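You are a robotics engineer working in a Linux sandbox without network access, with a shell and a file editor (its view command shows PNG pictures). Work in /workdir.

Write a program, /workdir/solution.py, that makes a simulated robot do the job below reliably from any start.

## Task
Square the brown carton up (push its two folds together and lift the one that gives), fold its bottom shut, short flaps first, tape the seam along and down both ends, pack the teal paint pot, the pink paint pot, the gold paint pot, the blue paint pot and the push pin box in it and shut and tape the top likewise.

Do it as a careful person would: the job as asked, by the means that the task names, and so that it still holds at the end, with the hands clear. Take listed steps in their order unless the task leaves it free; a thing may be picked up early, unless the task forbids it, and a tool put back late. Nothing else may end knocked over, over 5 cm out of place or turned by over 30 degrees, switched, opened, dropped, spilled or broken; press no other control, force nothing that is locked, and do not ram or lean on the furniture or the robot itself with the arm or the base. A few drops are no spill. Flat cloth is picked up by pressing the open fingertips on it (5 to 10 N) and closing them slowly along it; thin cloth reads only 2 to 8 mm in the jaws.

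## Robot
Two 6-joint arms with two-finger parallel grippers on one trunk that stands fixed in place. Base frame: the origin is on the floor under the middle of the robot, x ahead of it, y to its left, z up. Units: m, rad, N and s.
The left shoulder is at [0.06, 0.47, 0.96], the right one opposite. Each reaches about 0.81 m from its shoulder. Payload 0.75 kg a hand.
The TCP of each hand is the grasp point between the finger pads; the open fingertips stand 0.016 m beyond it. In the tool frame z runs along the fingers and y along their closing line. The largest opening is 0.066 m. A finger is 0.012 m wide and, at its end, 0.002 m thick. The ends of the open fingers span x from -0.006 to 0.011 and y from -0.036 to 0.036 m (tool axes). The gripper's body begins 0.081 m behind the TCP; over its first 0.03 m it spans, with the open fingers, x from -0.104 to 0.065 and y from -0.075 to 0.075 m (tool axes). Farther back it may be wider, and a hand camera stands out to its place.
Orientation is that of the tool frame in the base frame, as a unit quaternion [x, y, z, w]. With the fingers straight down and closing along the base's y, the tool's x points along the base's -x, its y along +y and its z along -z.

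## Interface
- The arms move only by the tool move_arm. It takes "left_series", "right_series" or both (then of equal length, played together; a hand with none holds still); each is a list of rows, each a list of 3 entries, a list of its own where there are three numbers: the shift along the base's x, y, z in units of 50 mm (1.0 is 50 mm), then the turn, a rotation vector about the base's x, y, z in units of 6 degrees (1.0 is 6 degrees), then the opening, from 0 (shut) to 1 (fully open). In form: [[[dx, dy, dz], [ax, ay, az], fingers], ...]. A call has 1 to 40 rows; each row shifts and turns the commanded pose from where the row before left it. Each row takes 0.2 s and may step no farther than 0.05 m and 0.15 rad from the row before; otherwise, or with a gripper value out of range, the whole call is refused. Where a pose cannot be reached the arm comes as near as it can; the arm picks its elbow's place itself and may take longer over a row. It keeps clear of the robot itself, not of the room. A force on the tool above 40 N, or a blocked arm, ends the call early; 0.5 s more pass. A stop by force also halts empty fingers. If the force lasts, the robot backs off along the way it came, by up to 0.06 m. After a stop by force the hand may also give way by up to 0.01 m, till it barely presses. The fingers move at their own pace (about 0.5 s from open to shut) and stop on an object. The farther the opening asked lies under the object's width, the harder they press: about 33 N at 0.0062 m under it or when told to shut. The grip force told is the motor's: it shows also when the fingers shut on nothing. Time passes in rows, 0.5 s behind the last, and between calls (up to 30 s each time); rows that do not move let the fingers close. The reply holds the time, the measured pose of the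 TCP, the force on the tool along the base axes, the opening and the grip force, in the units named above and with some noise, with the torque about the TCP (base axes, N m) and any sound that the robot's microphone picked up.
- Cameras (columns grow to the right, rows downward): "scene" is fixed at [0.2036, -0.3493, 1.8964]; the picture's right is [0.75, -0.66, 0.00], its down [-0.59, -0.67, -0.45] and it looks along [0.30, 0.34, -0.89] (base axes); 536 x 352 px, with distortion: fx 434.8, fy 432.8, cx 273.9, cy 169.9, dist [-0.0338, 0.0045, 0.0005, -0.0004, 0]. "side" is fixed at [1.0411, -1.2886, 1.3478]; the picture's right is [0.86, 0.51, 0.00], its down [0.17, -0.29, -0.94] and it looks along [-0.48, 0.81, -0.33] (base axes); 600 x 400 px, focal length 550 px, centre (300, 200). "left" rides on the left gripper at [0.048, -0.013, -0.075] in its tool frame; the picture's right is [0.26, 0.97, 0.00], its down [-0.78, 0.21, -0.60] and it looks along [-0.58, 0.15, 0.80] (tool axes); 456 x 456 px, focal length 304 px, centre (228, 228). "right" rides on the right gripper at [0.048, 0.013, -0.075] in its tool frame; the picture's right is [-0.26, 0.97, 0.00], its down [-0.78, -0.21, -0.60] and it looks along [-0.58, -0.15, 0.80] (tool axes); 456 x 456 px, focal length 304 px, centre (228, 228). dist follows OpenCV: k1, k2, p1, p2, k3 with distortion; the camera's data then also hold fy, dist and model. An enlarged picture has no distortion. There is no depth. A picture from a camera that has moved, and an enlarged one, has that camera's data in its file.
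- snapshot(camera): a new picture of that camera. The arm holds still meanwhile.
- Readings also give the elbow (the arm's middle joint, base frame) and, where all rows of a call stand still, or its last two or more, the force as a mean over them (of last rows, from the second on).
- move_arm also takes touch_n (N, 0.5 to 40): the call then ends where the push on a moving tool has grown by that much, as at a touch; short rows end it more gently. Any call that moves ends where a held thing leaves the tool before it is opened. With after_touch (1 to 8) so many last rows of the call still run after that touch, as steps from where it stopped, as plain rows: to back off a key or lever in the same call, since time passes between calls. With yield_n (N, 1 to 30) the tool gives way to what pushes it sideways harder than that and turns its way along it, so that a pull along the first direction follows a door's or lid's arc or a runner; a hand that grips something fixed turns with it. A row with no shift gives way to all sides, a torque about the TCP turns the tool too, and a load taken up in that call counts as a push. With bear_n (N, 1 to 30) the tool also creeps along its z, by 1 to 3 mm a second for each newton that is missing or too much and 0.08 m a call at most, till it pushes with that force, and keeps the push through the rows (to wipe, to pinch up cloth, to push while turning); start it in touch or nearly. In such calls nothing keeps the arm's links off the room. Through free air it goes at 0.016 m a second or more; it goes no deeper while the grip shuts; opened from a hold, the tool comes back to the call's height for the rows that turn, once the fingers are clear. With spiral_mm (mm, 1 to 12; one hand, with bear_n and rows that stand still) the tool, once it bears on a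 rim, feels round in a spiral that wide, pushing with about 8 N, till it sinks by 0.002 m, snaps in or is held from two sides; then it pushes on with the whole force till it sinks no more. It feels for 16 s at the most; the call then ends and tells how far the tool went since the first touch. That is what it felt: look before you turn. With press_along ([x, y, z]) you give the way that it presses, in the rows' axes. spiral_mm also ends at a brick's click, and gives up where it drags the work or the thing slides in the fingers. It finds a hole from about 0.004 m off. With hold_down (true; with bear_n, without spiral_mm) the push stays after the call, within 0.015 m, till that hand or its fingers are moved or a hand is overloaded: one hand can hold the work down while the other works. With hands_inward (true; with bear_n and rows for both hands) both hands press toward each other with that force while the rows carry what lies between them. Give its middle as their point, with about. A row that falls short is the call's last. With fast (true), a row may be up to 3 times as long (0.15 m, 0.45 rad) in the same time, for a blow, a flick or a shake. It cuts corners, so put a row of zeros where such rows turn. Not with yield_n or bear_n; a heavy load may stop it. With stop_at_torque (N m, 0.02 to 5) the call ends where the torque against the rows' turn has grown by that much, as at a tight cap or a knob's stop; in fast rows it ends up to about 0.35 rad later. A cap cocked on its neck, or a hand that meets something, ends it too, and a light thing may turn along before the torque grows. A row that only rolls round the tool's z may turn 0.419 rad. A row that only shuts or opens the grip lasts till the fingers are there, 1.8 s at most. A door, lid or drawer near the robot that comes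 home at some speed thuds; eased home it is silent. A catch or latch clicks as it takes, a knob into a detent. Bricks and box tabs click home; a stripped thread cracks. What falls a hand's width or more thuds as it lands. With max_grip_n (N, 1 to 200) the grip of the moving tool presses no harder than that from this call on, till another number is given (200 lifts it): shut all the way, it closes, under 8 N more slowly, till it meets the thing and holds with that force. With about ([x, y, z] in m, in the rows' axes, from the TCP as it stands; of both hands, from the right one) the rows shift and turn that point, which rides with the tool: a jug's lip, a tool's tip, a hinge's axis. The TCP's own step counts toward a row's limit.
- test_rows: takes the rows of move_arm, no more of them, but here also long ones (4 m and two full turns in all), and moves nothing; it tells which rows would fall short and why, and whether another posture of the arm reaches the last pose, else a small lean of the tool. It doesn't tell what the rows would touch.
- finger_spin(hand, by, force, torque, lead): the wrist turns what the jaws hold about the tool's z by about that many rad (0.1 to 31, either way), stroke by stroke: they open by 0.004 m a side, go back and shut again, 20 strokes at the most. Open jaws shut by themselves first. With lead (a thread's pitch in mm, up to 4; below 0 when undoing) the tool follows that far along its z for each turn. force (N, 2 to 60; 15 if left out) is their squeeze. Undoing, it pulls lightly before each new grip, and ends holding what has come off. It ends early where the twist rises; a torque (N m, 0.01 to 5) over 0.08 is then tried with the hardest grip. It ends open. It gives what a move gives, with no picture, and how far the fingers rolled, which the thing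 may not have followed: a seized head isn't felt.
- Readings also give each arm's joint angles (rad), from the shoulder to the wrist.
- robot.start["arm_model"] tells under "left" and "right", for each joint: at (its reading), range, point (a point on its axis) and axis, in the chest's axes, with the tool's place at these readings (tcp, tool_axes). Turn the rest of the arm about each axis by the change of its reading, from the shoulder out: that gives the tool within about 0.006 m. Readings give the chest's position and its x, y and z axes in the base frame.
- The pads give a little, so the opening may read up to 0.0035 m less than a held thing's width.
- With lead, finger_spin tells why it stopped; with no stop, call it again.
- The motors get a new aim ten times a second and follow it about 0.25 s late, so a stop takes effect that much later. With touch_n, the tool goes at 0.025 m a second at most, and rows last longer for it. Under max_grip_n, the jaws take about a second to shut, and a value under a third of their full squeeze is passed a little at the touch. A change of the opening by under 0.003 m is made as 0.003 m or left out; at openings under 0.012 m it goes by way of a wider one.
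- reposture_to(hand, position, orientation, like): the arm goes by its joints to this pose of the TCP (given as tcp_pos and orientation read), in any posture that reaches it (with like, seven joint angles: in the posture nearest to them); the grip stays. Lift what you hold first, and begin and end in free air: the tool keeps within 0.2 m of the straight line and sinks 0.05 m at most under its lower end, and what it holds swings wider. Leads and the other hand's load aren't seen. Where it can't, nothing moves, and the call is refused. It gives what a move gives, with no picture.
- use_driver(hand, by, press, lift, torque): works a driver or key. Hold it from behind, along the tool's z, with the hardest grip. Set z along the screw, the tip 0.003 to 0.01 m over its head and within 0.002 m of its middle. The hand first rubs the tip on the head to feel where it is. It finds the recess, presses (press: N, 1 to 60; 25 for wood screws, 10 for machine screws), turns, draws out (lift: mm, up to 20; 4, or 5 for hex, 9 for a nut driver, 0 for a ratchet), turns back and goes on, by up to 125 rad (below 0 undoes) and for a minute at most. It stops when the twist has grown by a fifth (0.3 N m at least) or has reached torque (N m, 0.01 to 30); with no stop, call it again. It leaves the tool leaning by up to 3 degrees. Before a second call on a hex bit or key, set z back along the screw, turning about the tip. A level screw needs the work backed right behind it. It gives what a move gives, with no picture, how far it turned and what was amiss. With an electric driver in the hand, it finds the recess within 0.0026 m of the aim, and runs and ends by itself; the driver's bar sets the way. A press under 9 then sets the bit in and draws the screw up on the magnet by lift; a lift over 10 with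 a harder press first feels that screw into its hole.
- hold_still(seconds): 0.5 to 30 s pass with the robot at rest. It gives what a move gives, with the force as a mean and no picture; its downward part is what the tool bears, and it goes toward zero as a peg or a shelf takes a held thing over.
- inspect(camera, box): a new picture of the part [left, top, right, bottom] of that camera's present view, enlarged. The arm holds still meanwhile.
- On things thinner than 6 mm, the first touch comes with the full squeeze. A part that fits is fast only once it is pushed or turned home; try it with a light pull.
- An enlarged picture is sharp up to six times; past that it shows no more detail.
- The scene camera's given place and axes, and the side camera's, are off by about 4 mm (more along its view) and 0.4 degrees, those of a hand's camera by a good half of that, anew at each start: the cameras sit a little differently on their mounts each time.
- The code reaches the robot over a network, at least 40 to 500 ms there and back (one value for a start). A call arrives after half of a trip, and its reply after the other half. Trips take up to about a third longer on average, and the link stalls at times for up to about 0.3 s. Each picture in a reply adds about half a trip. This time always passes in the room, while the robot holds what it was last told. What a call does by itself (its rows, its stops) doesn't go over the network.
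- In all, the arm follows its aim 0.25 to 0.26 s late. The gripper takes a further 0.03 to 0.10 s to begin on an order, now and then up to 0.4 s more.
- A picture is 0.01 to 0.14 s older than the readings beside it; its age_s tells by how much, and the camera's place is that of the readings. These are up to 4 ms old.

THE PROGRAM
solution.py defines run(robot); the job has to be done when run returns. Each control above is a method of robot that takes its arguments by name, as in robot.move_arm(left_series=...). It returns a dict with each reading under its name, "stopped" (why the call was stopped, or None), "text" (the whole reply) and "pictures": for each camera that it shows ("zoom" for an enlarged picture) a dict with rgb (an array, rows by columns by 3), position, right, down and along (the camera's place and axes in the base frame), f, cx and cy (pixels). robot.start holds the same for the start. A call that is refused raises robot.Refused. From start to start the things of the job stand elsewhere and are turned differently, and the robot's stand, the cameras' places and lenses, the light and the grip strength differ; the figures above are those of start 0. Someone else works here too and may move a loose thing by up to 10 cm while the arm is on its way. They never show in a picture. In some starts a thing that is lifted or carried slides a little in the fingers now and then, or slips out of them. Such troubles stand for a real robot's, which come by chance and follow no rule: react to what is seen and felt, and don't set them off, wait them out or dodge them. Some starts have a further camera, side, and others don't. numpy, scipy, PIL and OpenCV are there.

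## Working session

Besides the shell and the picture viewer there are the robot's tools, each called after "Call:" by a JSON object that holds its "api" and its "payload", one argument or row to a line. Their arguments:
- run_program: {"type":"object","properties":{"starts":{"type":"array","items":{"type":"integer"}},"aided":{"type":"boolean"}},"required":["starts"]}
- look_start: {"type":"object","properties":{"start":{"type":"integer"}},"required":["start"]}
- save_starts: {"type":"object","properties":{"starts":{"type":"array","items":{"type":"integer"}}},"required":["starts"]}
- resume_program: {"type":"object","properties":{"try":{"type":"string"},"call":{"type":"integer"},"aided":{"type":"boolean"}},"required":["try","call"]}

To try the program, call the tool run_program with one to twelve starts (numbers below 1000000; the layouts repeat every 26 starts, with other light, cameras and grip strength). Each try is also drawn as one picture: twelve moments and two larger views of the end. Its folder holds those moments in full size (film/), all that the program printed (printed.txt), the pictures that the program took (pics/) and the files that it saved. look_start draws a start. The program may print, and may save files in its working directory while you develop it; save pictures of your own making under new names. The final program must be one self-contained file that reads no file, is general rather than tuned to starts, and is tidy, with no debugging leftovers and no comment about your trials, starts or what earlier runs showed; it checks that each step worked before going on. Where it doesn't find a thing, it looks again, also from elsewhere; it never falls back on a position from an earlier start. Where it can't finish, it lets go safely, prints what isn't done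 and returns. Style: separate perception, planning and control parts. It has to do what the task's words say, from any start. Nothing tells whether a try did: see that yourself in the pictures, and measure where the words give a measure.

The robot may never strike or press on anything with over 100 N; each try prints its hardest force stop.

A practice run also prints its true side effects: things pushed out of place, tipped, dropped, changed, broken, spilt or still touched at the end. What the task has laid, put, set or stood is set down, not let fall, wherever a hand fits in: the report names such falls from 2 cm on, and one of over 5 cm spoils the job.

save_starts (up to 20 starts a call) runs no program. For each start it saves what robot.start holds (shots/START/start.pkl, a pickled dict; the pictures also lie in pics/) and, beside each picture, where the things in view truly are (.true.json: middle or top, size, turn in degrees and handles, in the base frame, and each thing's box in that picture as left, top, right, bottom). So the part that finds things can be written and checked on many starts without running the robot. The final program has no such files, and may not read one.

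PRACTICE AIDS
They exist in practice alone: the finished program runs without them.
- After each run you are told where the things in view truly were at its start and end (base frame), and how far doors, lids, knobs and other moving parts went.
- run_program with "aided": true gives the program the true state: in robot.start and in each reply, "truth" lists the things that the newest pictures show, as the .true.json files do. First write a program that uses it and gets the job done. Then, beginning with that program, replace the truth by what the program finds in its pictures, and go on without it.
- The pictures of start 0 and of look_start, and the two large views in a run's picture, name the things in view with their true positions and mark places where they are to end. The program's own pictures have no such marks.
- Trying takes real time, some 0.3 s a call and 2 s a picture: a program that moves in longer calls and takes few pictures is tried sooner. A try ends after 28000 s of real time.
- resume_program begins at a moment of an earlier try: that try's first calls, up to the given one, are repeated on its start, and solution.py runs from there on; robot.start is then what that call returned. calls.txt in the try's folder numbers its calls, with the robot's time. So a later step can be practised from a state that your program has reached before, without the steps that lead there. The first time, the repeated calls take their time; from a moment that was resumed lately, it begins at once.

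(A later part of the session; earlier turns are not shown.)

```bash
cd /workdir; sed -n 266,304p src/j_job.py; cat src/f_steps.py
```

```text
        """The leans and rolls of the tool with which a thing goes into the carton easily, best first."""
        thing, options = self.world[name], []
        for lean, roll in itertools.product(np.radians((14, 20) if name == PINS else (26, 32)), EITHER_ROLL):
            hold = (grasp(thing, lean, thing.pose.yaw + np.pi / 2) @ roll).inverse() @ thing.pose
            room = self.packing_room(arm, RELEASE_OPENING, name).carrying(filling(thing.changed(hold).boxes()))
            options += [(score, lean, roll) for score, _ in ranked_ways(room, packing_ways(self.carton, name, hold), None, 0.002, AS_GIVEN, 1)]
        if not options:
            raise Trouble(f"there is no room for the {name}")
        return [option[1:] for option in sorted(options, key=lambda option: -option[0])]

    def put_in(self, name):
        arm = self.arm_for(name)
        self.park(self.rig.other(arm))
        grips = self.packing_grips(arm, name)

        def pick():
            for lean, roll in grips:
                with contextlib.suppress(NoWay):
                    return {arm: self.plan(arm, grasp_ways(self.world[name], lean), FULL_OPENING, ["table"], [name], rolls=(roll,))}
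            raise NoWay(f"the {name} cannot be taken as it has to be")

        def lower():
            return {arm: self.plan(arm, packing_ways(self.carton, name, arm.hold), RELEASE_OPENING, ["table"], BOTTOM_FLAPS, least=0.001, rolls=AS_GIVEN)}

        try:
            grip, = self.approach(name, pick, FULL_OPENING)[arm]
        except NoWay:
            return self.shift_item(name, WORK_SPACE + self.world[name].boxes())
        self.take(arm, name, grip)
        self.rig.follow({arm: [grip.shifted(UP * 0.06)]})
        arm.check_hold()
        self.travel(arm, lower()[arm][0])
        self.look_at_load(arm)
        down, = self.approach(CARTON, lower, 0, flaps={(wall, TOP): 0.04 for wall in WALLS})[arm]
        above = arm.target
        try:
            self.rig.follow({arm: [above.moved(above.gap_to(down) * 0.7)]})
            self.rig.settle(arm)
            self.rig.follow({arm: [down]}, 0.008, pushes={arm: -UP * 1.5})


# ======================================================================================
# Planning: the hands' ways for each step
# ======================================================================================

FLAT_PLACE = (0.445, 0.10, rad(-96))        # x, y and yaw of the carton while it is squared,
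STAND_PLACE = (0.42, -0.02, rad(-90))       # while it is stood up,
FOLD_PLACE = (0.405, -0.02, rad(-58))       # while its short flaps are folded,
WORK_PLACE = (0.422, -0.052, rad(-32))      # while it is shut and taped,
PACK_PLACE = (0.39, 0.0, 0.0)               # and while it is packed
WORK_SPACE = [cuboid((0.2, -0.21, 0), (0.62, 0.27, 1)), cuboid((0.38, -0.275, 0), (0.52, 0.34, 1)),
              cuboid((0.2, -0.31, 0), (0.39, 0, 1)), drum(*WORK_PLACE[:2], 0.2, 0, 1)]
SQUARING = np.radians([2, 8, 16, 28, 42, 56, 70, 86])
HUNG_CORNER = rad(35)
ROLLED = rad(58)
COVERING = rad(25)                  # a long flap at this angle keeps the short ones down
FOLDED = rad(41)                    # and at this one it lies under a finger that comes down beside the seam
FOLD_OPENING, RAISE_OPENING, PINCH_OPENING, ROLL_OPENING = 0.046, 0.056, 0.04, 0.03


def leaning(toward, angle):
    """The way down, leant toward a level direction."""
    return -UP * math.cos(angle) + toward * math.sin(angle)


def fingertips(point, axes):
    """The tool's pose with the middle of its fingertips at a point."""
    return Pose(point - axes[:, 2] * FINGERTIP, axes)


def backed(pose, by):
    return pose.shifted(-pose.R[:, 2] * by)


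def pokes(leans=(0, 15, 30)):
    """Orientations of the tool for pressing down with shut fingers, each with its cost."""
    for lean in leans:
        for azimuth, roll in itertools.product(degrees(0, 360, 45) if lean else (0,), degrees(0, 180, 45)):
            yield lean / 60, tool_axes(leaning(heading(azimuth), rad(lean)), heading(roll))


def grasp(thing, lean, azimuth):
    """The tool's pose at the sides of a pot or the pin box, with the fingers leant toward an azimuth."""
    height = 0.029 if thing.name == PINS else 0.034
    return Pose(thing.pose.p + UP * height, tool_axes(leaning(heading(azimuth), lean), heading(azimuth + np.pi / 2)))


def grasp_ways(thing, lean):
    for azimuth in thing.pose.yaw + (np.radians((-90, 90)) if thing.name == PINS else degrees(0, 360, 15)):
        grip = grasp(thing, lean, azimuth)
        yield 0, [backed(grip, 0.075), grip]


def free_spots(thing, hand, obstacles, keep_clear):
    """Places on the table, nearest first, where a thing is out of the way and can be taken from straight above."""
    spots = level_grid((0.33, -0.62), (0.62, 0.62), thing.pose.p[2], 0.025).reshape(-1, 3)
    middles = spots + UP * 0.02
    reach = np.linalg.norm((spots - SHOULDER[hand])[:, :2], axis=1)
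    spots = spots[(reach < 0.56) & (Boxes(obstacles).distance(middles).min(1) > 0.075)
                  & (Boxes(keep_clear).distance(middles).min(1) > 0.05)]
    return spots[np.linalg.norm(spots - thing.pose.p, axis=1).argsort()]


def shifting_ways(thing, grip, spots, obstacles):
    """Ways to carry a thing from where it is gripped to one of some spots: just clear of the table where they are free."""
    lines = thing.pose.p + UP * 0.02 + (spots - thing.pose.p) * np.linspace(0.2, 1, 12)[:, None, None]
    free = Boxes(obstacles).distance(lines).min((0, 2)) > 0.04
    for lift, chosen in ((0.009, spots[free][:25]), (0.048, spots[:10])):
        for spot, angle in itertools.product(chosen, np.radians((0, -35, 35, -70, 70))):
            end = grip.turned(UP * angle, thing.pose.p).shifted(spot - thing.pose.p)
            cost = np.linalg.norm(spot - thing.pose.p) * 4 + abs(angle) / 4 + lift * 30
            yield cost, [grip.shifted(UP * lift), end.shifted(UP * lift), end, backed(end, 0.06)]


def setting_ways(spots, hold):
    """Ways to set a held thing down on one of some spots."""
    for (rank, spot), yaw in itertools.product(enumerate(spots), degrees(0, 360, 30)):
        down = Pose.on_level(*spot, yaw) @ hold.inverse()
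        yield rank / 12, [down.shifted(UP * 0.06), down, backed(down, 0.06)]


def sliding_ways(carton, goal, hand):
    """Ways to press on the flat carton and to take it along to its goal."""
    start = carton.wall_frame("front")
    spot = vec(-0.055 if hand == "left" else 0.2, BOARD, 0)
    gap = start.gap_to(goal.wall_frame("front"))
    for cost, axes in pokes():
        poses = [fingertips(start.moved(gap * share)(spot), axes) for share in np.linspace(0, 1, 5)]
        yield cost, [poses[0].shifted(UP * 0.1)] + poses + [poses[-1].shifted(UP * 0.05)]


def fold_way(carton, hand, slant):
    """A hand's way at its fold of the flat carton: above it, beside it, then against it at each angle of SQUARING."""
    front = carton.wall_frame("front")
    across, foot = front.R[:, 0], front.p - UP * BOARD
    inward, poses = across if hand == "left" else -across, []
    for corner in SQUARING:
        if hand == "left":
            tilt, fold = max(rad(11), corner - rad(38)), foot - across * (HALF_LENGTH + BOARD * math.sin(corner))
        else:
            tilt, fold = slant, foot + across * (HALF_LENGTH + 0.151 * math.cos(corner) + BOARD * math.sin(corner))
            fold = fold + UP * max(0.151 * math.sin(corner) - 0.008, 0)
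        tip = fold - inward * 0.006 * math.cos(tilt) + UP * 0.006 * math.sin(tilt)
        poses.append(fingertips(tip, tool_axes(leaning(inward, tilt), np.cross(UP, inward))))
    beside = poses[0].shifted(-inward * 0.008)
    return [beside.shifted(UP * 0.09), beside] + poses


def raising_ways(carton):
    """Ways to pinch the lying carton's upper bottom flap, to let the carton hang level and to stand it up."""
    flap = carton.flap_frame("back", BOTTOM, 0)
    hung = standing_carton(*STAND_PLACE, carton.wall_frame("front").p[2] - BOARD, HUNG_CORNER).flap_frame("back", BOTTOM, 0)
    for pitch, yaw in itertools.product((38, 42, 46, 50), (20, 28, 36)):
        grip = Pose((0.03, 0, 0.054), turn_about(1, -rad(yaw)) @ tool_axes(-UP, EY))
        pinch = (flap @ grip).turned(flap.R[:, 0] * rad(pitch))
        end, inward = hung @ grip, hung.R[:, 1]
        lift = UP * 0.17 + level(end.p - pinch.p) * 0.4
        yield pitch / 30 + yaw / 150, [backed(pinch, 0.05), pinch, (flap @ grip).shifted(lift),
                                       end.shifted(UP * 0.05 + inward * 0.035), end.shifted(UP * 0.016 + inward * 0.035), end, backed(end, 0.07)]


def slid_to(carton, place):
    """The carton's states as it is slid to a place (x, y, yaw)."""
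    shift, angle = level(vec(*place) - carton.pose.p), wrap(2 * (place[2] - carton.pose.yaw)) / 2
    return [carton.slid(*(shift * share)[:2], angle * share) for share in np.linspace(0, 1, int(abs(angle) / 0.2) + 2)]


def carried(carton, place, bends):
    """The carton's states as it is lifted, bent to some corner angles, carried to a place (x, y, yaw) and set down."""
    states = [carton] + [carton.changed(corner=corner) for corner in bends]
    states += slid_to(states[-1], place)[1:]
    return [carton] + [state.changed(state.pose.shifted(UP * 0.012)) for state in states] + states[-1:]


def wall_for(carton, walls, hand):
    """Of two opposite walls, the one on a hand's side."""
    return max(walls, key=lambda wall: carton.wall_frame(wall).p[1] * SHOULDER[hand][1])


def steering_ways(cartons, wall):
    """Ways to pinch a wall's upper flap, to hold it upright and to lead the carton through a row of states."""
    end = cartons[0].upper_end
    for lean, aside in itertools.product((0, 12, -12, 24, -24), (0, -0.04, 0.04) if wall in LONG_WALLS else (0,)):
        grip = Pose((aside, 0, end * 0.057), turn_about(1, rad(lean)) @ tool_axes(-UP * end, EY))
        poses = [carton.flap_frame(wall, end, 0) @ grip for carton in cartons]
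        pinch = Pose(cartons[0].flap_frame(wall, end)((aside, 0, end * 0.063)) - UP * 0.006, poses[0].R)
        yield abs(lean) / 50 + abs(aside) * 5, [pinch.shifted(UP * 0.07), pinch] + poses + [poses[-1].shifted(UP * 0.055)]


def folding_angles(carton, walls, farthest):
    """The angles through which some upper flaps are pushed, from well before they are met."""
    side = np.sign(farthest)
    first = side * (min(side * carton.flaps[wall, carton.upper_end] for wall in walls) - rad(22))
    return np.linspace(first, farthest, int(abs(farthest - first) / 0.21) + 2)


def folding_ways(carton, wall, angles):
    """Ways for shut fingertips to push an upper flap through some angles, inward or outward; they begin above it."""
    end, side = carton.upper_end, np.sign(angles[-1] - angles[0])
    leans = (26, 12, 40) if side > 0 else (12, 0)
    levers = np.interp(angles, np.radians((0, 45, 90, 140)), (0.063, 0.06, 0.052, 0.042))
    along, inward = carton.flap_frame(wall, end, 0).R.T[:2]
    flaps = [carton.flap_frame(wall, end, angle) for angle in angles]
    for lean, skew, roll in itertools.product(leans, (0, -8, 8, -16, 16, -28, 28), degrees(0, 180, 22.5)):
        poses = []
        for angle, flap, lever in zip(angles, flaps, levers):
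            fingers = unit(leaning(inward, min(rad(lean), rad(156) - angle)) + along * math.tan(rad(skew)))
            axes = tool_axes(fingers, along) @ turn_about(2, roll)
            stand_off = BOARD / 2 + np.abs(flap.R[:, 1] @ axes) @ (0.006, 0.002, 0)
            poses.append(fingertips(flap((0, -side * stand_off, end * lever)), axes))
        yield abs(lean - leans[0]) / 60 + abs(skew) / 70, [poses[0].shifted(UP * 0.06)] + poses


def folding_pushes(carton, wall, angles, down):
    """The ways to push on a flap at each angle: across it, and so much toward its hinge, which keeps the carton down."""
    end, side = carton.upper_end, np.sign(angles[-1] - angles[0])
    return [carton.flap_frame(wall, end, angle).R @ (0, side, -down * end * max(math.cos(angle), 0)) for angle in angles]


def rolling_ways(carton, wall, angles):
    """Ways for the left hand to pinch an upper long flap by its near end, to roll it through some angles and to leave it."""
    end, upright = carton.upper_end, carton.wall_frame(wall)
    near = np.sign(upright.R[:, 0] @ (SHOULDER["left"] - upright.p))
    for lean in (70, 65, 75, 60):
        fingers = -vec(near * math.sin(rad(lean)), 0, end * math.cos(rad(lean)))
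        poses = [carton.flap_frame(wall, end, angle) @ Pose((near * 0.086, 0, end * 0.052), tool_axes(fingers, EY)) for angle in angles]
        yield abs(lean - 70) / 40, [backed(poses[0], 0.055)] + poses + [backed(poses[-1], 0.05)]


def holding_ways(carton, wall, steps):
    """Ways for open fingers to hold both short flaps down near a long wall for so many steps, and to leave them."""
    along, inward = carton.wall_frame(wall).R.T[:2]
    point = carton.pose.p - inward * 0.027 + UP * (SHORT_HINGE - 0.010)
    for lean, roll in itertools.product((0, -5, 5, -10), (0, -7, 7, -14, 14)):
        down = fingertips(point, tool_axes(leaning(inward, rad(lean)), along) @ turn_about(2, rad(roll)))
        yield abs(lean) / 40 + abs(roll) / 25, [backed(down, 0.075)] + [down] * steps + [backed(down, 0.075)]


def overturned(carton, table, sense):
    """The carton's states as it is slid straight, lifted, rolled over about the line through its long walls and set down."""
    straight = carton.slid(*(STAND_PLACE[:2] - carton.pose.p[:2]), wrap(2 * (PACK_PLACE[2] - carton.pose.yaw)) / 2).pose
    raised = Pose((*STAND_PLACE[:2], table + 0.185), straight.R)
    rolling = [raised.turned(raised.R[:, 1] * sense * angle) for angle in degrees(0, 181, 20)]
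    down = Pose(upright_carton(*PACK_PLACE, table).pose.p, rolling[-1].R)
    return [carton.changed(pose) for pose in [carton.pose, straight] + rolling + [down.shifted(UP * 0.025), down]]


def clamping_ways(cartons, wall):
    """Ways for the open fingertips to bear on a long wall through a row of states. Leant much, they would not lift it."""
    lifted = cartons[0].upper_end != cartons[-1].upper_end
    for sliding, landing, aside in itertools.product(np.radians((12, 24, 36)), np.radians((12, 16)[:1 + lifted]), (0, 0.012, -0.012, 0.024, -0.024)):
        poses = []
        for carton in cartons:
            frame = carton.wall_frame(wall)
            lean = frame.R[2, 2] * (sliding if not (lifted and poses) else landing if frame.R[2, 2] < 0 else rad(8))
            tip = frame((aside, -BOARD - 0.006 * abs(math.sin(lean)), -0.01))
            poses.append(fingertips(tip, frame.R @ turn_about(0, -lean) @ tool_axes(EY, EX)))
        yield (sliding + 2 * landing) / 3 + 12 * abs(aside), [backed(poses[0], 0.035), backed(poses[0], 0.008)] + poses + [backed(poses[-1], 0.035)]


POT_CORNER = 0.074                  # how far from the carton's middle the pots are to stand, along its length


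def entries(pose):
    """Poses above the open carton from which the tool may go straight to a pose within."""
    for slant in (0, 0.5, 1):
        way = UP + level(pose.R[:, 2] / pose.R[2, 2]) * slant
        yield pose.shifted(way * 0.19)


def packing_ways(carton, name, hold):
    """Ways to lower a held thing into the carton: a pot toward a corner, the pin box into the middle."""
    if name == PINS:
        places = itertools.product((0,), (0, 0.012, -0.012, 0.024, -0.024), degrees(0, 360, 12))
    else:
        turns = np.radians((22, -22, 30, -30, 38, -38)) - math.atan2(hold.R[1, 1], hold.R[1, 0])
        places = itertools.product((0.036, -0.036, 0.041, -0.041), (0.033, -0.033), np.r_[turns, turns + np.pi])
    for (along, across, yaw), tilt in itertools.product(places, (0, 6, -6)):
        foot = carton.floor @ Pose.on_level(along, across, 0.025 * math.sin(rad(abs(tilt))), yaw)
        down = foot @ hold.inverse()
        down = down.turned(down.R[:, 1] * rad(tilt), foot.p)
        for above in entries(down):
            yield abs(tilt) / 6, [above, down]


def nudging_ways(carton, pot):
    """Ways for the shut fingers to go down beside a packed pot and, opening there, to push it on into its corner."""
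    floor = carton.floor
    along = floor.inverse()(pot.pose.p)[0]
    outward = floor.R[:, 0] * np.sign(along)
    for lean, side in itertools.product(degrees(12, 37, 4), (1, -1)):
        grip = grasp(pot, lean, floor.yaw + side * np.pi / 2).shifted(-outward * abs(along))
        start, end = grip.shifted(outward * min(abs(along) - 0.043, 0)), grip.shifted(outward * (POT_CORNER - 0.064))
        for above in entries(start):
            yield 0, [above, start, end, above]


GUN_GRIP, GUN_NOSE, GUN_CENTRE = vec(-0.052, -0.018, -0.014), vec(0.148, -0.018, -GUN_MIDDLE), vec(0.025, -0.01, 0)
GUN_TILT, GUN_OPENING, GUN_WEIGHT = rad(42), 0.054, 4.0
DEEP_GRIP = 0.021                   # a wider grip on the handle is a shallow one, in which the gun swivels
GUN_HOLD = Pose(GUN_GRIP - (0.003, 0, 0.005), turn_about(1, -GUN_TILT) @ np.diag([1, -1, -1])).inverse()
HOLD_DOWN = 17.0


def on_its_nose(pose, angle):
    """The pose of the lying gun with its handle raised."""
    return pose.turned(pose.R[:, 1] * angle, pose(GUN_NOSE))


def raising_gun_ways(gun):
    """Ways to take the gun's handle from above and to raise it in an arc, the hand keeping its orientation."""
    for lean, pitch, yaw in itertools.product((0, 2, -2, 4, -4), (0, 6), (0, 3, -3, 6, -6, 9, -9)):
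        gripped = gun.pose.turned(UP * rad(yaw), gun.pose(GUN_GRIP))
        axes = gripped.R @ turn(np.radians((lean, pitch, 0))) @ np.diag([1, -1, -1])
        arc = [Pose(on_its_nose(gripped, angle)(GUN_GRIP), axes) for angle in np.linspace(0, GUN_TILT + rad(pitch), 8)]
        yield abs(lean) / 4 + pitch / 15 + abs(yaw) / 12, [arc[0].shifted(UP * 0.11)] + arc + [arc[-1].shifted(UP * 0.06)]


def lowering_gun_ways(place, hold):
    """The other way round, for the gun as it lies in the hand."""
    tool = hold.inverse()
    tilt, grip = math.asin(tool.R[0, 2]), vec(tool.p[0] - 0.004, tool.p[1], GUN_GRIP[2])
    for yaw, pitch in itertools.product((0, 3, -3, 6, -6, 10, -10, 15, -15), (0, 6)):
        lying, angle = place.turned(UP * rad(yaw)), tilt + rad(pitch)
        landing = on_its_nose(lying, angle) @ tool
        arc = [Pose(on_its_nose(lying, part)(grip), landing.R) for part in np.linspace(angle, rad(2), 8)[1:]]
        yield abs(yaw) / 15 + pitch / 15, [landing.shifted(UP * 0.07), landing] + arc + [arc[-1].shifted(UP * 0.11)]


class Seam:
    """The roller's way over the shut carton. A place on it is the length rolled from the middle toward the near end."""

    FLAT = HALF_LENGTH + BOARD
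    BEND = ROLLER_RADIUS * np.pi / 2
    WALL = FLAT + BEND
    START, LANDING, CAUGHT, TIP, END = -WALL - 0.055, 0.024 - FLAT, -0.05, FLAT - 0.015, WALL + 0.048

    def __init__(self, carton):
        yaw = WORK_PLACE[2] + wrap(2 * (carton.pose.yaw - WORK_PLACE[2])) / 2
        self.frame = Pose.on_level(*carton.pose.p + UP * (LONG_HINGE + BOARD / 2), yaw)

    def at(self, place):
        """The roller's middle, the way out of the carton and the way onward."""
        far, beyond = -np.sign(place), abs(place) - self.FLAT
        angle = far * np.clip(beyond / ROLLER_RADIUS, 0, np.pi / 2)
        outward, onward = vec(math.sin(angle), 0, math.cos(angle)), vec(-math.cos(angle), 0, math.sin(angle))
        touch = vec(far * min(abs(place), self.FLAT), 0, -max(beyond - self.BEND, 0))
        return self.frame(touch + outward * ROLLER_RADIUS), self.frame.R @ outward, self.frame.R @ onward

    def push(self, place):
        """The roller's push on the carton. It is lighter on the near end, where it pries the gun in the fingers."""
        return self.at(place)[1] * (-7.5 if place < self.FLAT else -5.0)

    def gun_at(self, place, off=0.0, pitch=None):
        """The gun's pose, so far off the carton. It hangs nose down as far as the near edge, where it is tipped back."""
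        if pitch is None:
            pitch = rad(np.interp(place, (-0.12, self.TIP, self.FLAT), (0, -8, -66)))
        middle, outward, _ = self.at(place)
        axes = self.frame.R @ turn_about(1, pitch) @ np.array([(0, 1, 0), (0, 0, -1), (-1, 0, 0)])
        return Pose(middle + outward * off - axes @ ROLLER, axes)

    def parting(self):
        """The gun's poses as it is tipped up and drawn away from the end of the tape, till that parts."""
        return [self.gun_at(self.END, 0.008 + 0.115 * share, rad(-66 + 45 * share)).shifted(UP * 0.05 * share)
                for share in np.linspace(0.125, 1, 8)]


def astride_ways(seam):
    """Ways for the open fingers to press both long flaps shut near the near end."""
    along, across, _ = seam.frame.R.T
    for lean, spot in itertools.product((25, 32, 18), (0.055, 0.065, 0.075)):
        down = fingertips(seam.frame((-spot, 0, 0)), tool_axes(leaning(along, rad(lean)), across))
        yield abs(lean - 25) / 40 + spot * 15, [down.shifted(UP * 0.075), down]


def side_hold_ways(seam):
    """Ways for the shut fingers to hold the carton down beside the tape."""
    along, across, _ = seam.frame.R.T
    for lean, skew, roll in itertools.product((40, 48, 32), (25, 0, 45), degrees(0, 180, 30)):
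        toward = along * math.sin(rad(skew)) - across * math.cos(rad(skew))
        down = fingertips(seam.frame((0, 0.06, 0.002)), tool_axes(leaning(toward, rad(lean)), along) @ turn_about(2, roll))
        yield abs(lean - 40) / 40 + abs(skew - 25) / 80, [down.shifted(UP * 0.05), down]
```

```bash
cd /workdir; cat src/g_control.py src/i_items.py src/k_run.py
```

```text
# ======================================================================================
# Control: moving the arms and taking pictures
# ======================================================================================

FRICTION = vec(0.0052, 0.0108, 0.0075, 0.0022, 0.0017, 0.006)     # how far each joint trails its command
SOFTNESS = vec(0.010, 0.005, 0.005, 0.017, 0.012, 0.02)           # how far each joint gives, in rad per N m
ROW_SHIFT, ROW_TURN = 0.05, rad(6)
NO_PUSH = np.zeros(3)


class Blocked(Trouble):
    """A move ended early."""


def camera_pose(picture):
    return Pose(picture["position"], np.column_stack([picture["right"], picture["down"], picture["along"]]))


class Arm:
    """One arm: its readings, what it was last told, and how to tell it so that it gets where it should.

    `push` is the force that it is to exert at the point `contact` of the tool. `held` names what it holds and `hold`
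    is that thing's pose in the tool frame; the balls `load` fill it, and its `weight` hangs at the point `centre`.
    """

    def __init__(self, hand, start):
        self.hand = hand
        self.nominal = self.linkage = Linkage(hand)
        self.read(start)
        self.mount = self.reading.inverse() @ camera_pose(start["pictures"][hand])
        self.opening = min(self.width, FULL_OPENING)
        self.unload()
        self.rest()

    def unload(self):
        self.held, self.hold, self.load = None, None, NO_LOAD
        self.weight, self.centre, self.contact = 0.0, np.zeros(3), UP * FINGERTIP

    def take_up(self, name, hold):
        self.held, self.hold, self.load = name, hold, filling(Thing(name, hold).boxes())
        if name == GUN:
            self.weight, self.centre, self.contact = GUN_WEIGHT, hold(GUN_CENTRE), hold(ROLLER)

    def check_hold(self):
        if not fits_in(self.held, self.width):
            raise Trouble(f"the {self.held} is not in the {self.hand} hand")

    def read(self, reply):
        side, self.angles = -1 if self.hand == "left" else 1, list(reply[self.hand + "_joint angles"])
        self.q = np.delete(self.angles, 2) * (side, 1, 1, side, 1, side)
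        self.reading = Pose(reply[self.hand + "_tcp_pos"], Rotation.from_quat(reply[self.hand + "_orientation"]).as_matrix())
        self.width, self.force = reply[self.hand + "_width"], vec(*reply[self.hand + "_wrist_force"])

    def rest(self):
        """Makes the arm's present place its goal."""
        self.goal, self.driven = self.q, self.q
        self.heading, self.bias, self.push = np.zeros(6), np.zeros(6), NO_PUSH
        self.aim = self.aims_for([self.q], NO_PUSH)[0]

    @property
    def pose(self):
        return self.linkage.pose(self.q)

    @property
    def target(self):
        return self.linkage.pose(self.goal)

    @property
    def balls(self):
        return self.linkage.balls(self.q, self.width, self.load)

    def missing(self, way):
        """How far the point of contact trails its goal along a way, and the force that would make up for that."""
        lag = (self.target(self.contact) - self.pose(self.contact)) @ unit(way)
        return lag, lag / (SOFTNESS @ self.linkage.torques(self.goal, unit(way), self.target(self.contact)) ** 2)

    def aims_for(self, track, push):
        """The poses to command along a joint track while the push changes evenly, allowing for sag and friction."""
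        aims = []
        for self.goal, self.push in zip(track, np.linspace(self.push, push, len(track) + 1)[1:]):
            tool = self.nominal.pose(self.goal)
            torques = (self.nominal.torques(self.goal, self.push, tool(self.contact))
                       + self.nominal.torques(self.goal, UP * self.weight, tool(self.centre)))
            driven = self.goal + SOFTNESS * torques
            self.heading, self.driven = np.clip(self.heading + (driven - self.driven) / 0.003, -1, 1), driven
            aims.append(self.nominal.pose(driven - self.nominal.sag(self.goal) + FRICTION * self.heading + self.bias))
        return aims

    def rows_for(self, aims):
        rows = []
        for aim in aims:
            gap, self.aim = self.aim.gap_to(aim), aim
            rows.append([(gap[:3] / ROW_SHIFT).tolist(), (gap[3:] / ROW_TURN).tolist(), self.opening / FULL_OPENING])
        return rows


class Rig:
    """The robot's two arms and its cameras."""

    def __init__(self, robot):
        self.robot, self.sounds = robot, []
        self.arms = {hand: Arm(hand, robot.start) for hand in HANDS}
        self.left, self.right = (self.arms[hand] for hand in HANDS)
        self.scene, self.scene_error, self.gains = robot.start["pictures"]["scene"], np.zeros(6), {}

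    def other(self, arm):
        return self.left if arm is self.right else self.right

    def spread(self):
        """How much farther apart the hands are than they were sent."""
        return np.linalg.norm(self.right.pose.p - self.left.pose.p) - np.linalg.norm(self.right.target.p - self.left.target.p)

    def call(self, name, **arguments):
        try:
            reply = getattr(self.robot, name)(**arguments)
        except self.robot.Refused as refusal:
            raise Trouble(f"{name} was refused: {refusal}")
        for arm in self.arms.values():
            if arm.hand + "_tcp_pos" in reply:
                arm.read(reply)
        self.sounds += [line for line in reply["text"].splitlines() if line.startswith("heard")]
        return reply

    def anchor(self):
        """Makes the robot's aims known, at the start and after a stop, by sending the arms to where they are."""
        for arm in self.arms.values():
            arm.rest()
            self.call("reposture_to", hand=arm.hand, position=arm.aim.p.tolist(), like=arm.angles,
                      orientation=Rotation.from_matrix(arm.aim.R).as_quat().tolist())

    def play(self, tracks, pushes=None, **options):
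        """Plays joint tracks of equal length, one for each arm that moves, ending with the given pushes."""
        aims = {arm: [arm.aim] + arm.aims_for(track, (pushes or {}).get(arm, arm.push)) for arm, track in tracks.items()}
        rows = {arm: [] for arm in aims}
        for i in range(1, len(next(iter(aims.values())))):
            gaps = {arm: poses[i - 1].gap_to(poses[i]) for arm, poses in aims.items()}
            parts = max(len(between(poses[i - 1], poses[i], 0.048, 0.145)) for poses in aims.values())
            for arm, poses in aims.items():
                rows[arm] += arm.rows_for([poses[i - 1].moved(gaps[arm] * (k + 1) / parts) for k in range(parts)])
        for first in range(0, len(next(iter(rows.values()))), 40):
            reply = self.call("move_arm", **{arm.hand + "_series": r[first:first + 40] for arm, r in rows.items()}, **options)
            short = [f"{key}: {value}" for key, value in reply.items() if "out of reach" in key]
            if reply["stopped"] or short:
                self.anchor()
                raise Blocked(reply["stopped"] or short[0])

    def follow(self, ways, step=0.015, step_angle=0.08, pushes=None):
        """Moves arms together on straight ways through their poses, of which each has equally many."""
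        ways = {arm: [arm.target] + list(poses) for arm, poses in ways.items()}
        fine = {arm: [] for arm in ways}
        for i in range(1, len(next(iter(ways.values())))):
            parts = max(len(between(poses[i - 1], poses[i], step, step_angle)) for poses in ways.values())
            for arm, poses in ways.items():
                gap = poses[i - 1].gap_to(poses[i])
                fine[arm] += [poses[i - 1].moved(gap * (k + 1) / parts) for k in range(parts)]
        tracks = {arm: arm.linkage.joints(poses) for arm, poses in fine.items()}
        for arm, track in tracks.items():
            if not (joint_margin(track).min() > -0.035 and np.abs(np.diff([arm.goal, *track], axis=0)).max() < 2.5):
                raise Trouble(f"the {arm.hand} arm cannot follow that way")
        self.play(tracks, pushes)

    def shift(self, arm, by, step=0.015):
        self.follow({arm: [arm.target.shifted(by)]}, step)

    def press(self, pushes, rows=4):
        """Changes the arms' pushes where they stand."""
        self.play({arm: [arm.goal] * rows for arm in pushes}, pushes)

    def bear(self, pushes, farthest=0.03):
        """Lets arms go on along their pushes until they truly exert them. Gives how far each went."""
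        starts = {arm: arm.target.p for arm in pushes}
        self.press(pushes)
        for _ in range(8):
            ahead = {arm: max((arm.pose.p - arm.target.p) @ unit(push), 0) for arm, push in pushes.items()}
            if max(ahead.values()) < 0.0015:
                break
            if any(np.linalg.norm(arm.target.p - start) > farthest for arm, start in starts.items()):
                raise Trouble("a hand met nothing to press on")
            self.follow({arm: [arm.target.shifted(unit(push) * ahead[arm])] for arm, push in pushes.items()}, 0.005)
        return {arm: arm.target.p - start for arm, start in starts.items()}

    def touch_down(self, arm):
        """Lowers a hand by small steps until it trails them, as it has met something, and rests it there."""
        free, force = arm.missing(-UP)[0], arm.force[2]
        for _ in range(14):
            self.shift(arm, -UP * 0.002)
            lag = arm.missing(-UP)[0]
            if lag > max(free, 0) + 0.003 or lag > free + 0.001 and arm.force[2] > force + 18:
                return self.follow({arm: [arm.target.shifted(UP * lag)]}, pushes={arm: -UP})
        raise Trouble("a hand met nothing to rest on")

    def drive(self, poses, ways, most):
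        """Moves arms to poses against a resistance, pushing along some ways as hard as it takes. Gives the worst lag."""
        forces = {arm: np.linalg.norm(arm.push) for arm in poses}
        self.follow({arm: [pose] for arm, pose in poses.items()}, 0.006, pushes={arm: unit(ways[arm]) * forces[arm] for arm in poses})
        for _ in range(4):
            lacks = {arm: arm.missing(ways[arm]) for arm in poses}
            worst = max(abs(lag) for lag, _ in lacks.values())
            changed = {arm: np.clip(forces[arm] + 0.8 * lack, 0, most) for arm, (_, lack) in lacks.items()}
            if worst < 0.0035 or all(abs(changed[arm] - forces[arm]) < 0.5 for arm in poses):
                break
            forces = changed
            self.press({arm: unit(ways[arm]) * forces[arm] for arm in poses}, 3)
        return worst

    def settle(self, *arms, within=0.0015):
        """Corrects arms in free air until they are where they were sent."""
        for _ in range(3):
            gaps = {arm: arm.pose.gap_to(arm.target) * (1, 1, 1, 0.1, 0.1, 0.1) for arm in arms}
            off = [arm for arm in arms if np.abs(gaps[arm]).max() > within]
            if not off:
                return
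            for arm in off:
                error = arm.goal - arm.q
                arm.bias = np.clip(arm.bias + error * (error * arm.heading > 0), -0.03, 0.03)
                arm.heading = np.where(np.abs(error) > 0.002, np.sign(error), arm.heading)
            self.play({arm: [arm.goal] for arm in off})

    def grip(self, openings, force=200):
        """Opens or shuts grippers where they stand."""
        for arm, opening in openings.items():
            arm.opening = opening
        self.play({arm: [arm.goal] * 2 for arm in openings}, max_grip_n=force)

    def wait(self, seconds):
        self.call("hold_still", seconds=seconds)

    def view(self, camera, picture, pose):
        """A view in true colours, with the parts of the robot that may hide things in it."""
        middles, radii = (np.concatenate(part) for part in zip(*(arm.linkage.balls(arm.q, arm.width) for arm in self.arms.values())))
        apart = np.linalg.norm(middles - pose.p, axis=1) > radii + 0.012
        hiding = middles[apart], radii[apart]
        if self.gains.get(camera) is None:
            self.gains[camera] = white_balance(View(picture, pose, hiding))
        return View(picture, pose, hiding, 1.0 if self.gains[camera] is None else self.gains[camera], 0.004 * (camera in HANDS))

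    def hand_view(self, arm):
        picture = self.call("snapshot", camera=arm.hand)["pictures"][arm.hand]
        return self.view(arm.hand, picture, arm.pose @ arm.mount.moved(arm.linkage.camera_error))

    def scene_view(self, middle=None, radius=0.0):
        """The scene camera's whole picture, or an enlarged part round a point."""
        whole = View(self.scene, camera_pose(self.scene).moved(self.scene_error))
        low, high = np.zeros(2), whole.size
        if middle is not None:
            pixel, depth = whole.project(middle)
            reach = max(radius * whole.focal / depth, 30)
            low, high = np.clip(pixel - reach, 0, whole.size - 40), np.clip(pixel + reach, 40, whole.size)
        picture = self.call("inspect", camera="scene", box=[int(v) for v in (*low, *high)])["pictures"]["zoom"]
        return self.view("scene", picture, camera_pose(picture).moved(self.scene_error))


# ======================================================================================
# Control: handling the pots and the pin box
# ======================================================================================

ITEM_GRIP = 25


class Handler(Worker):
    """Takes, carries and sets down the things that are to be packed."""

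    def persist(self, what, done, attempt, tries=3):
        """Makes attempts at a step until it is done."""
        for _ in range(tries):
            if done():
                return
            try:
                attempt()
            except Trouble as trouble:
                print(f"trouble with {what}: {trouble}")
                self.recover()
        if not done():
            raise Trouble(f"{what} did not work")

    def recover(self):
        try:
            self.back_off()
        except Trouble:
            self.back_off()
        self.take_stock()

    def back_off(self):
        """Sets down what is held, lets go of all else and takes the hands away."""
        self.rig.press({arm: NO_PUSH for arm in self.arms})
        lost = [arm.held for arm in self.arms if arm.held and not fits_in(arm.held, arm.width)]
        for arm in self.arms:
            if arm.held in lost:
                arm.unload()
            if not arm.held:
                self.rig.grip({arm: min(arm.width + 0.012, FULL_OPENING)})
                with contextlib.suppress(Trouble):
                    self.rig.follow({arm: [backed(arm.target, 0.05)]})
        for arm in self.arms:
            if arm.held:
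                with contextlib.suppress(Trouble):
                    self.rig.shift(arm, UP * 0.04)
                self.put_back(arm)
        self.park()
        for name in lost:
            self.look_again(name)

    def arm_for(self, name):
        return self.left if self.world[name].pose.p[1] > -0.03 else self.right

    def take(self, arm, name, grip):
        """Goes from above a thing to the pose `grip` and shuts the fingers on it."""
        thing = self.world[name]
        self.rig.follow({arm: [backed(grip, 0.035)]}, 0.012)
        self.glimpse(name, arm)
        if not self.world[name].is_near(thing.pose, 0.006, 0.25):
            raise Trouble(f"the {name} has been moved")
        self.rig.follow({arm: [grip]}, 0.008)
        if arm.missing(grip.R[:, 2])[0] > 0.011:
            raise Trouble(f"a finger has landed on the {name}")
        self.rig.settle(arm)
        self.rig.grip({arm: 0}, ITEM_GRIP)
        hold = arm.pose.inverse() @ self.world[name].pose
        arm.take_up(name, hold.shifted(-EY * hold.p[1]))
        arm.check_hold()

    def look_at_load(self, arm):
        """Measures how a thing lies in a hand."""
        arm.check_hold()
        thing = Thing(arm.held, arm.pose @ arm.hold)
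        thing, fit = measure([self.rig.hand_view(arm)], thing, [], thing.slips_in(arm.pose, 0.005, 0.1))
        if fit.share > 0.5:
            arm.take_up(arm.held, arm.pose.inverse() @ thing.pose)

    def release(self, arm, opening, height):
        """Opens the fingers, and notes that what they held now stands at a height."""
        arm.check_hold()
        pose = arm.pose @ arm.hold
        self.world.put(Thing(arm.held, Pose.on_level(*pose.p[:2], height, pose.yaw)))
        self.rig.grip({arm: opening})
        arm.unload()

    def spots_for(self, arm, name, view, keep_clear):
        """Free spots for a thing, nearest to its last place on the table first."""
        thing = self.world[name]
        spots = free_spots(thing, arm.hand, self.around(name)[2:], keep_clear)
        return spots[bare_table(view, spots) | (np.linalg.norm(spots - thing.pose.p, axis=1) < 0.06)]

    def put_back(self, arm):
        """Sets what a hand holds down on the table."""
        spots = self.spots_for(arm, arm.held, self.rig.scene_view(), WORK_SPACE)
        above, down, clear = self.plan(arm, setting_ways(spots[:12], arm.hold), FULL_OPENING, ["table"], rolls=AS_GIVEN)
        self.travel(arm, above)
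        self.rig.follow({arm: [down]}, 0.008, pushes={arm: -UP * 1.5})
        self.release(arm, FULL_OPENING, self.world.table)
        self.rig.follow({arm: [clear]}, pushes={arm: NO_PUSH})

    def shift_item(self, name, keep_clear):
        """Carries a thing, just clear of the table, to the nearest free spot outside some boxes."""
        arm, view = self.arm_for(name), self.rig.scene_view()

        def plan():
            thing, others, spots = self.world[name], self.around(name)[2:], self.spots_for(arm, name, view, keep_clear)
            room = self.room(arm, FULL_OPENING, ["table"], [name])
            for lean in degrees(0, 61, 12):
                down = best_way(room.carrying(NO_LOAD), grasp_ways(thing, lean), arm.goal)
                if down:
                    load = filling(thing.changed(down[-1].inverse() @ thing.pose).boxes())
                    away = best_way(room.carrying(load), shifting_ways(thing, down[-1], spots, others), arm.goal, rolls=AS_GIVEN)
                    if away:
                        return {arm: down + away}
            raise Trouble(f"the {name} cannot be moved")

        grip, lifted, over, end, clear = self.approach(name, plan, FULL_OPENING)[arm]
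        self.take(arm, name, grip)
        self.rig.follow({arm: [lifted, over, end]})
        self.release(arm, FULL_OPENING, self.world.table)
        self.rig.follow({arm: [clear]})
        self.look_again(name, arm)

    def clear_space(self, keep_clear):
        """Sets aside all things that stand on the table within some boxes."""
        def outside(name):
            return name in self.world.packed or Boxes(keep_clear).distance(self.world[name].pose.p + UP * 0.02).min() > 0.03

        self.park()
        self.look_round()
        for name in sorted(ITEMS, key=lambda name: -abs(self.world[name].pose.p[1])):
            self.persist(f"setting the {name} aside", lambda: outside(name), lambda: self.shift_item(name, keep_clear), 4)


def run(robot):
    job = Job(robot)
    steps = job.steps()
    try:
        while steps:
            steps[0][1]()
            print("done:", steps.pop(0)[0])
    except Exception as trouble:
        print(f"stopped, as {trouble}. Not done: {', '.join(what for what, _ in steps)}")
        try:
            job.back_off()
        except Trouble as further:
            print(f"the hands could not be cleared: {further}")
```

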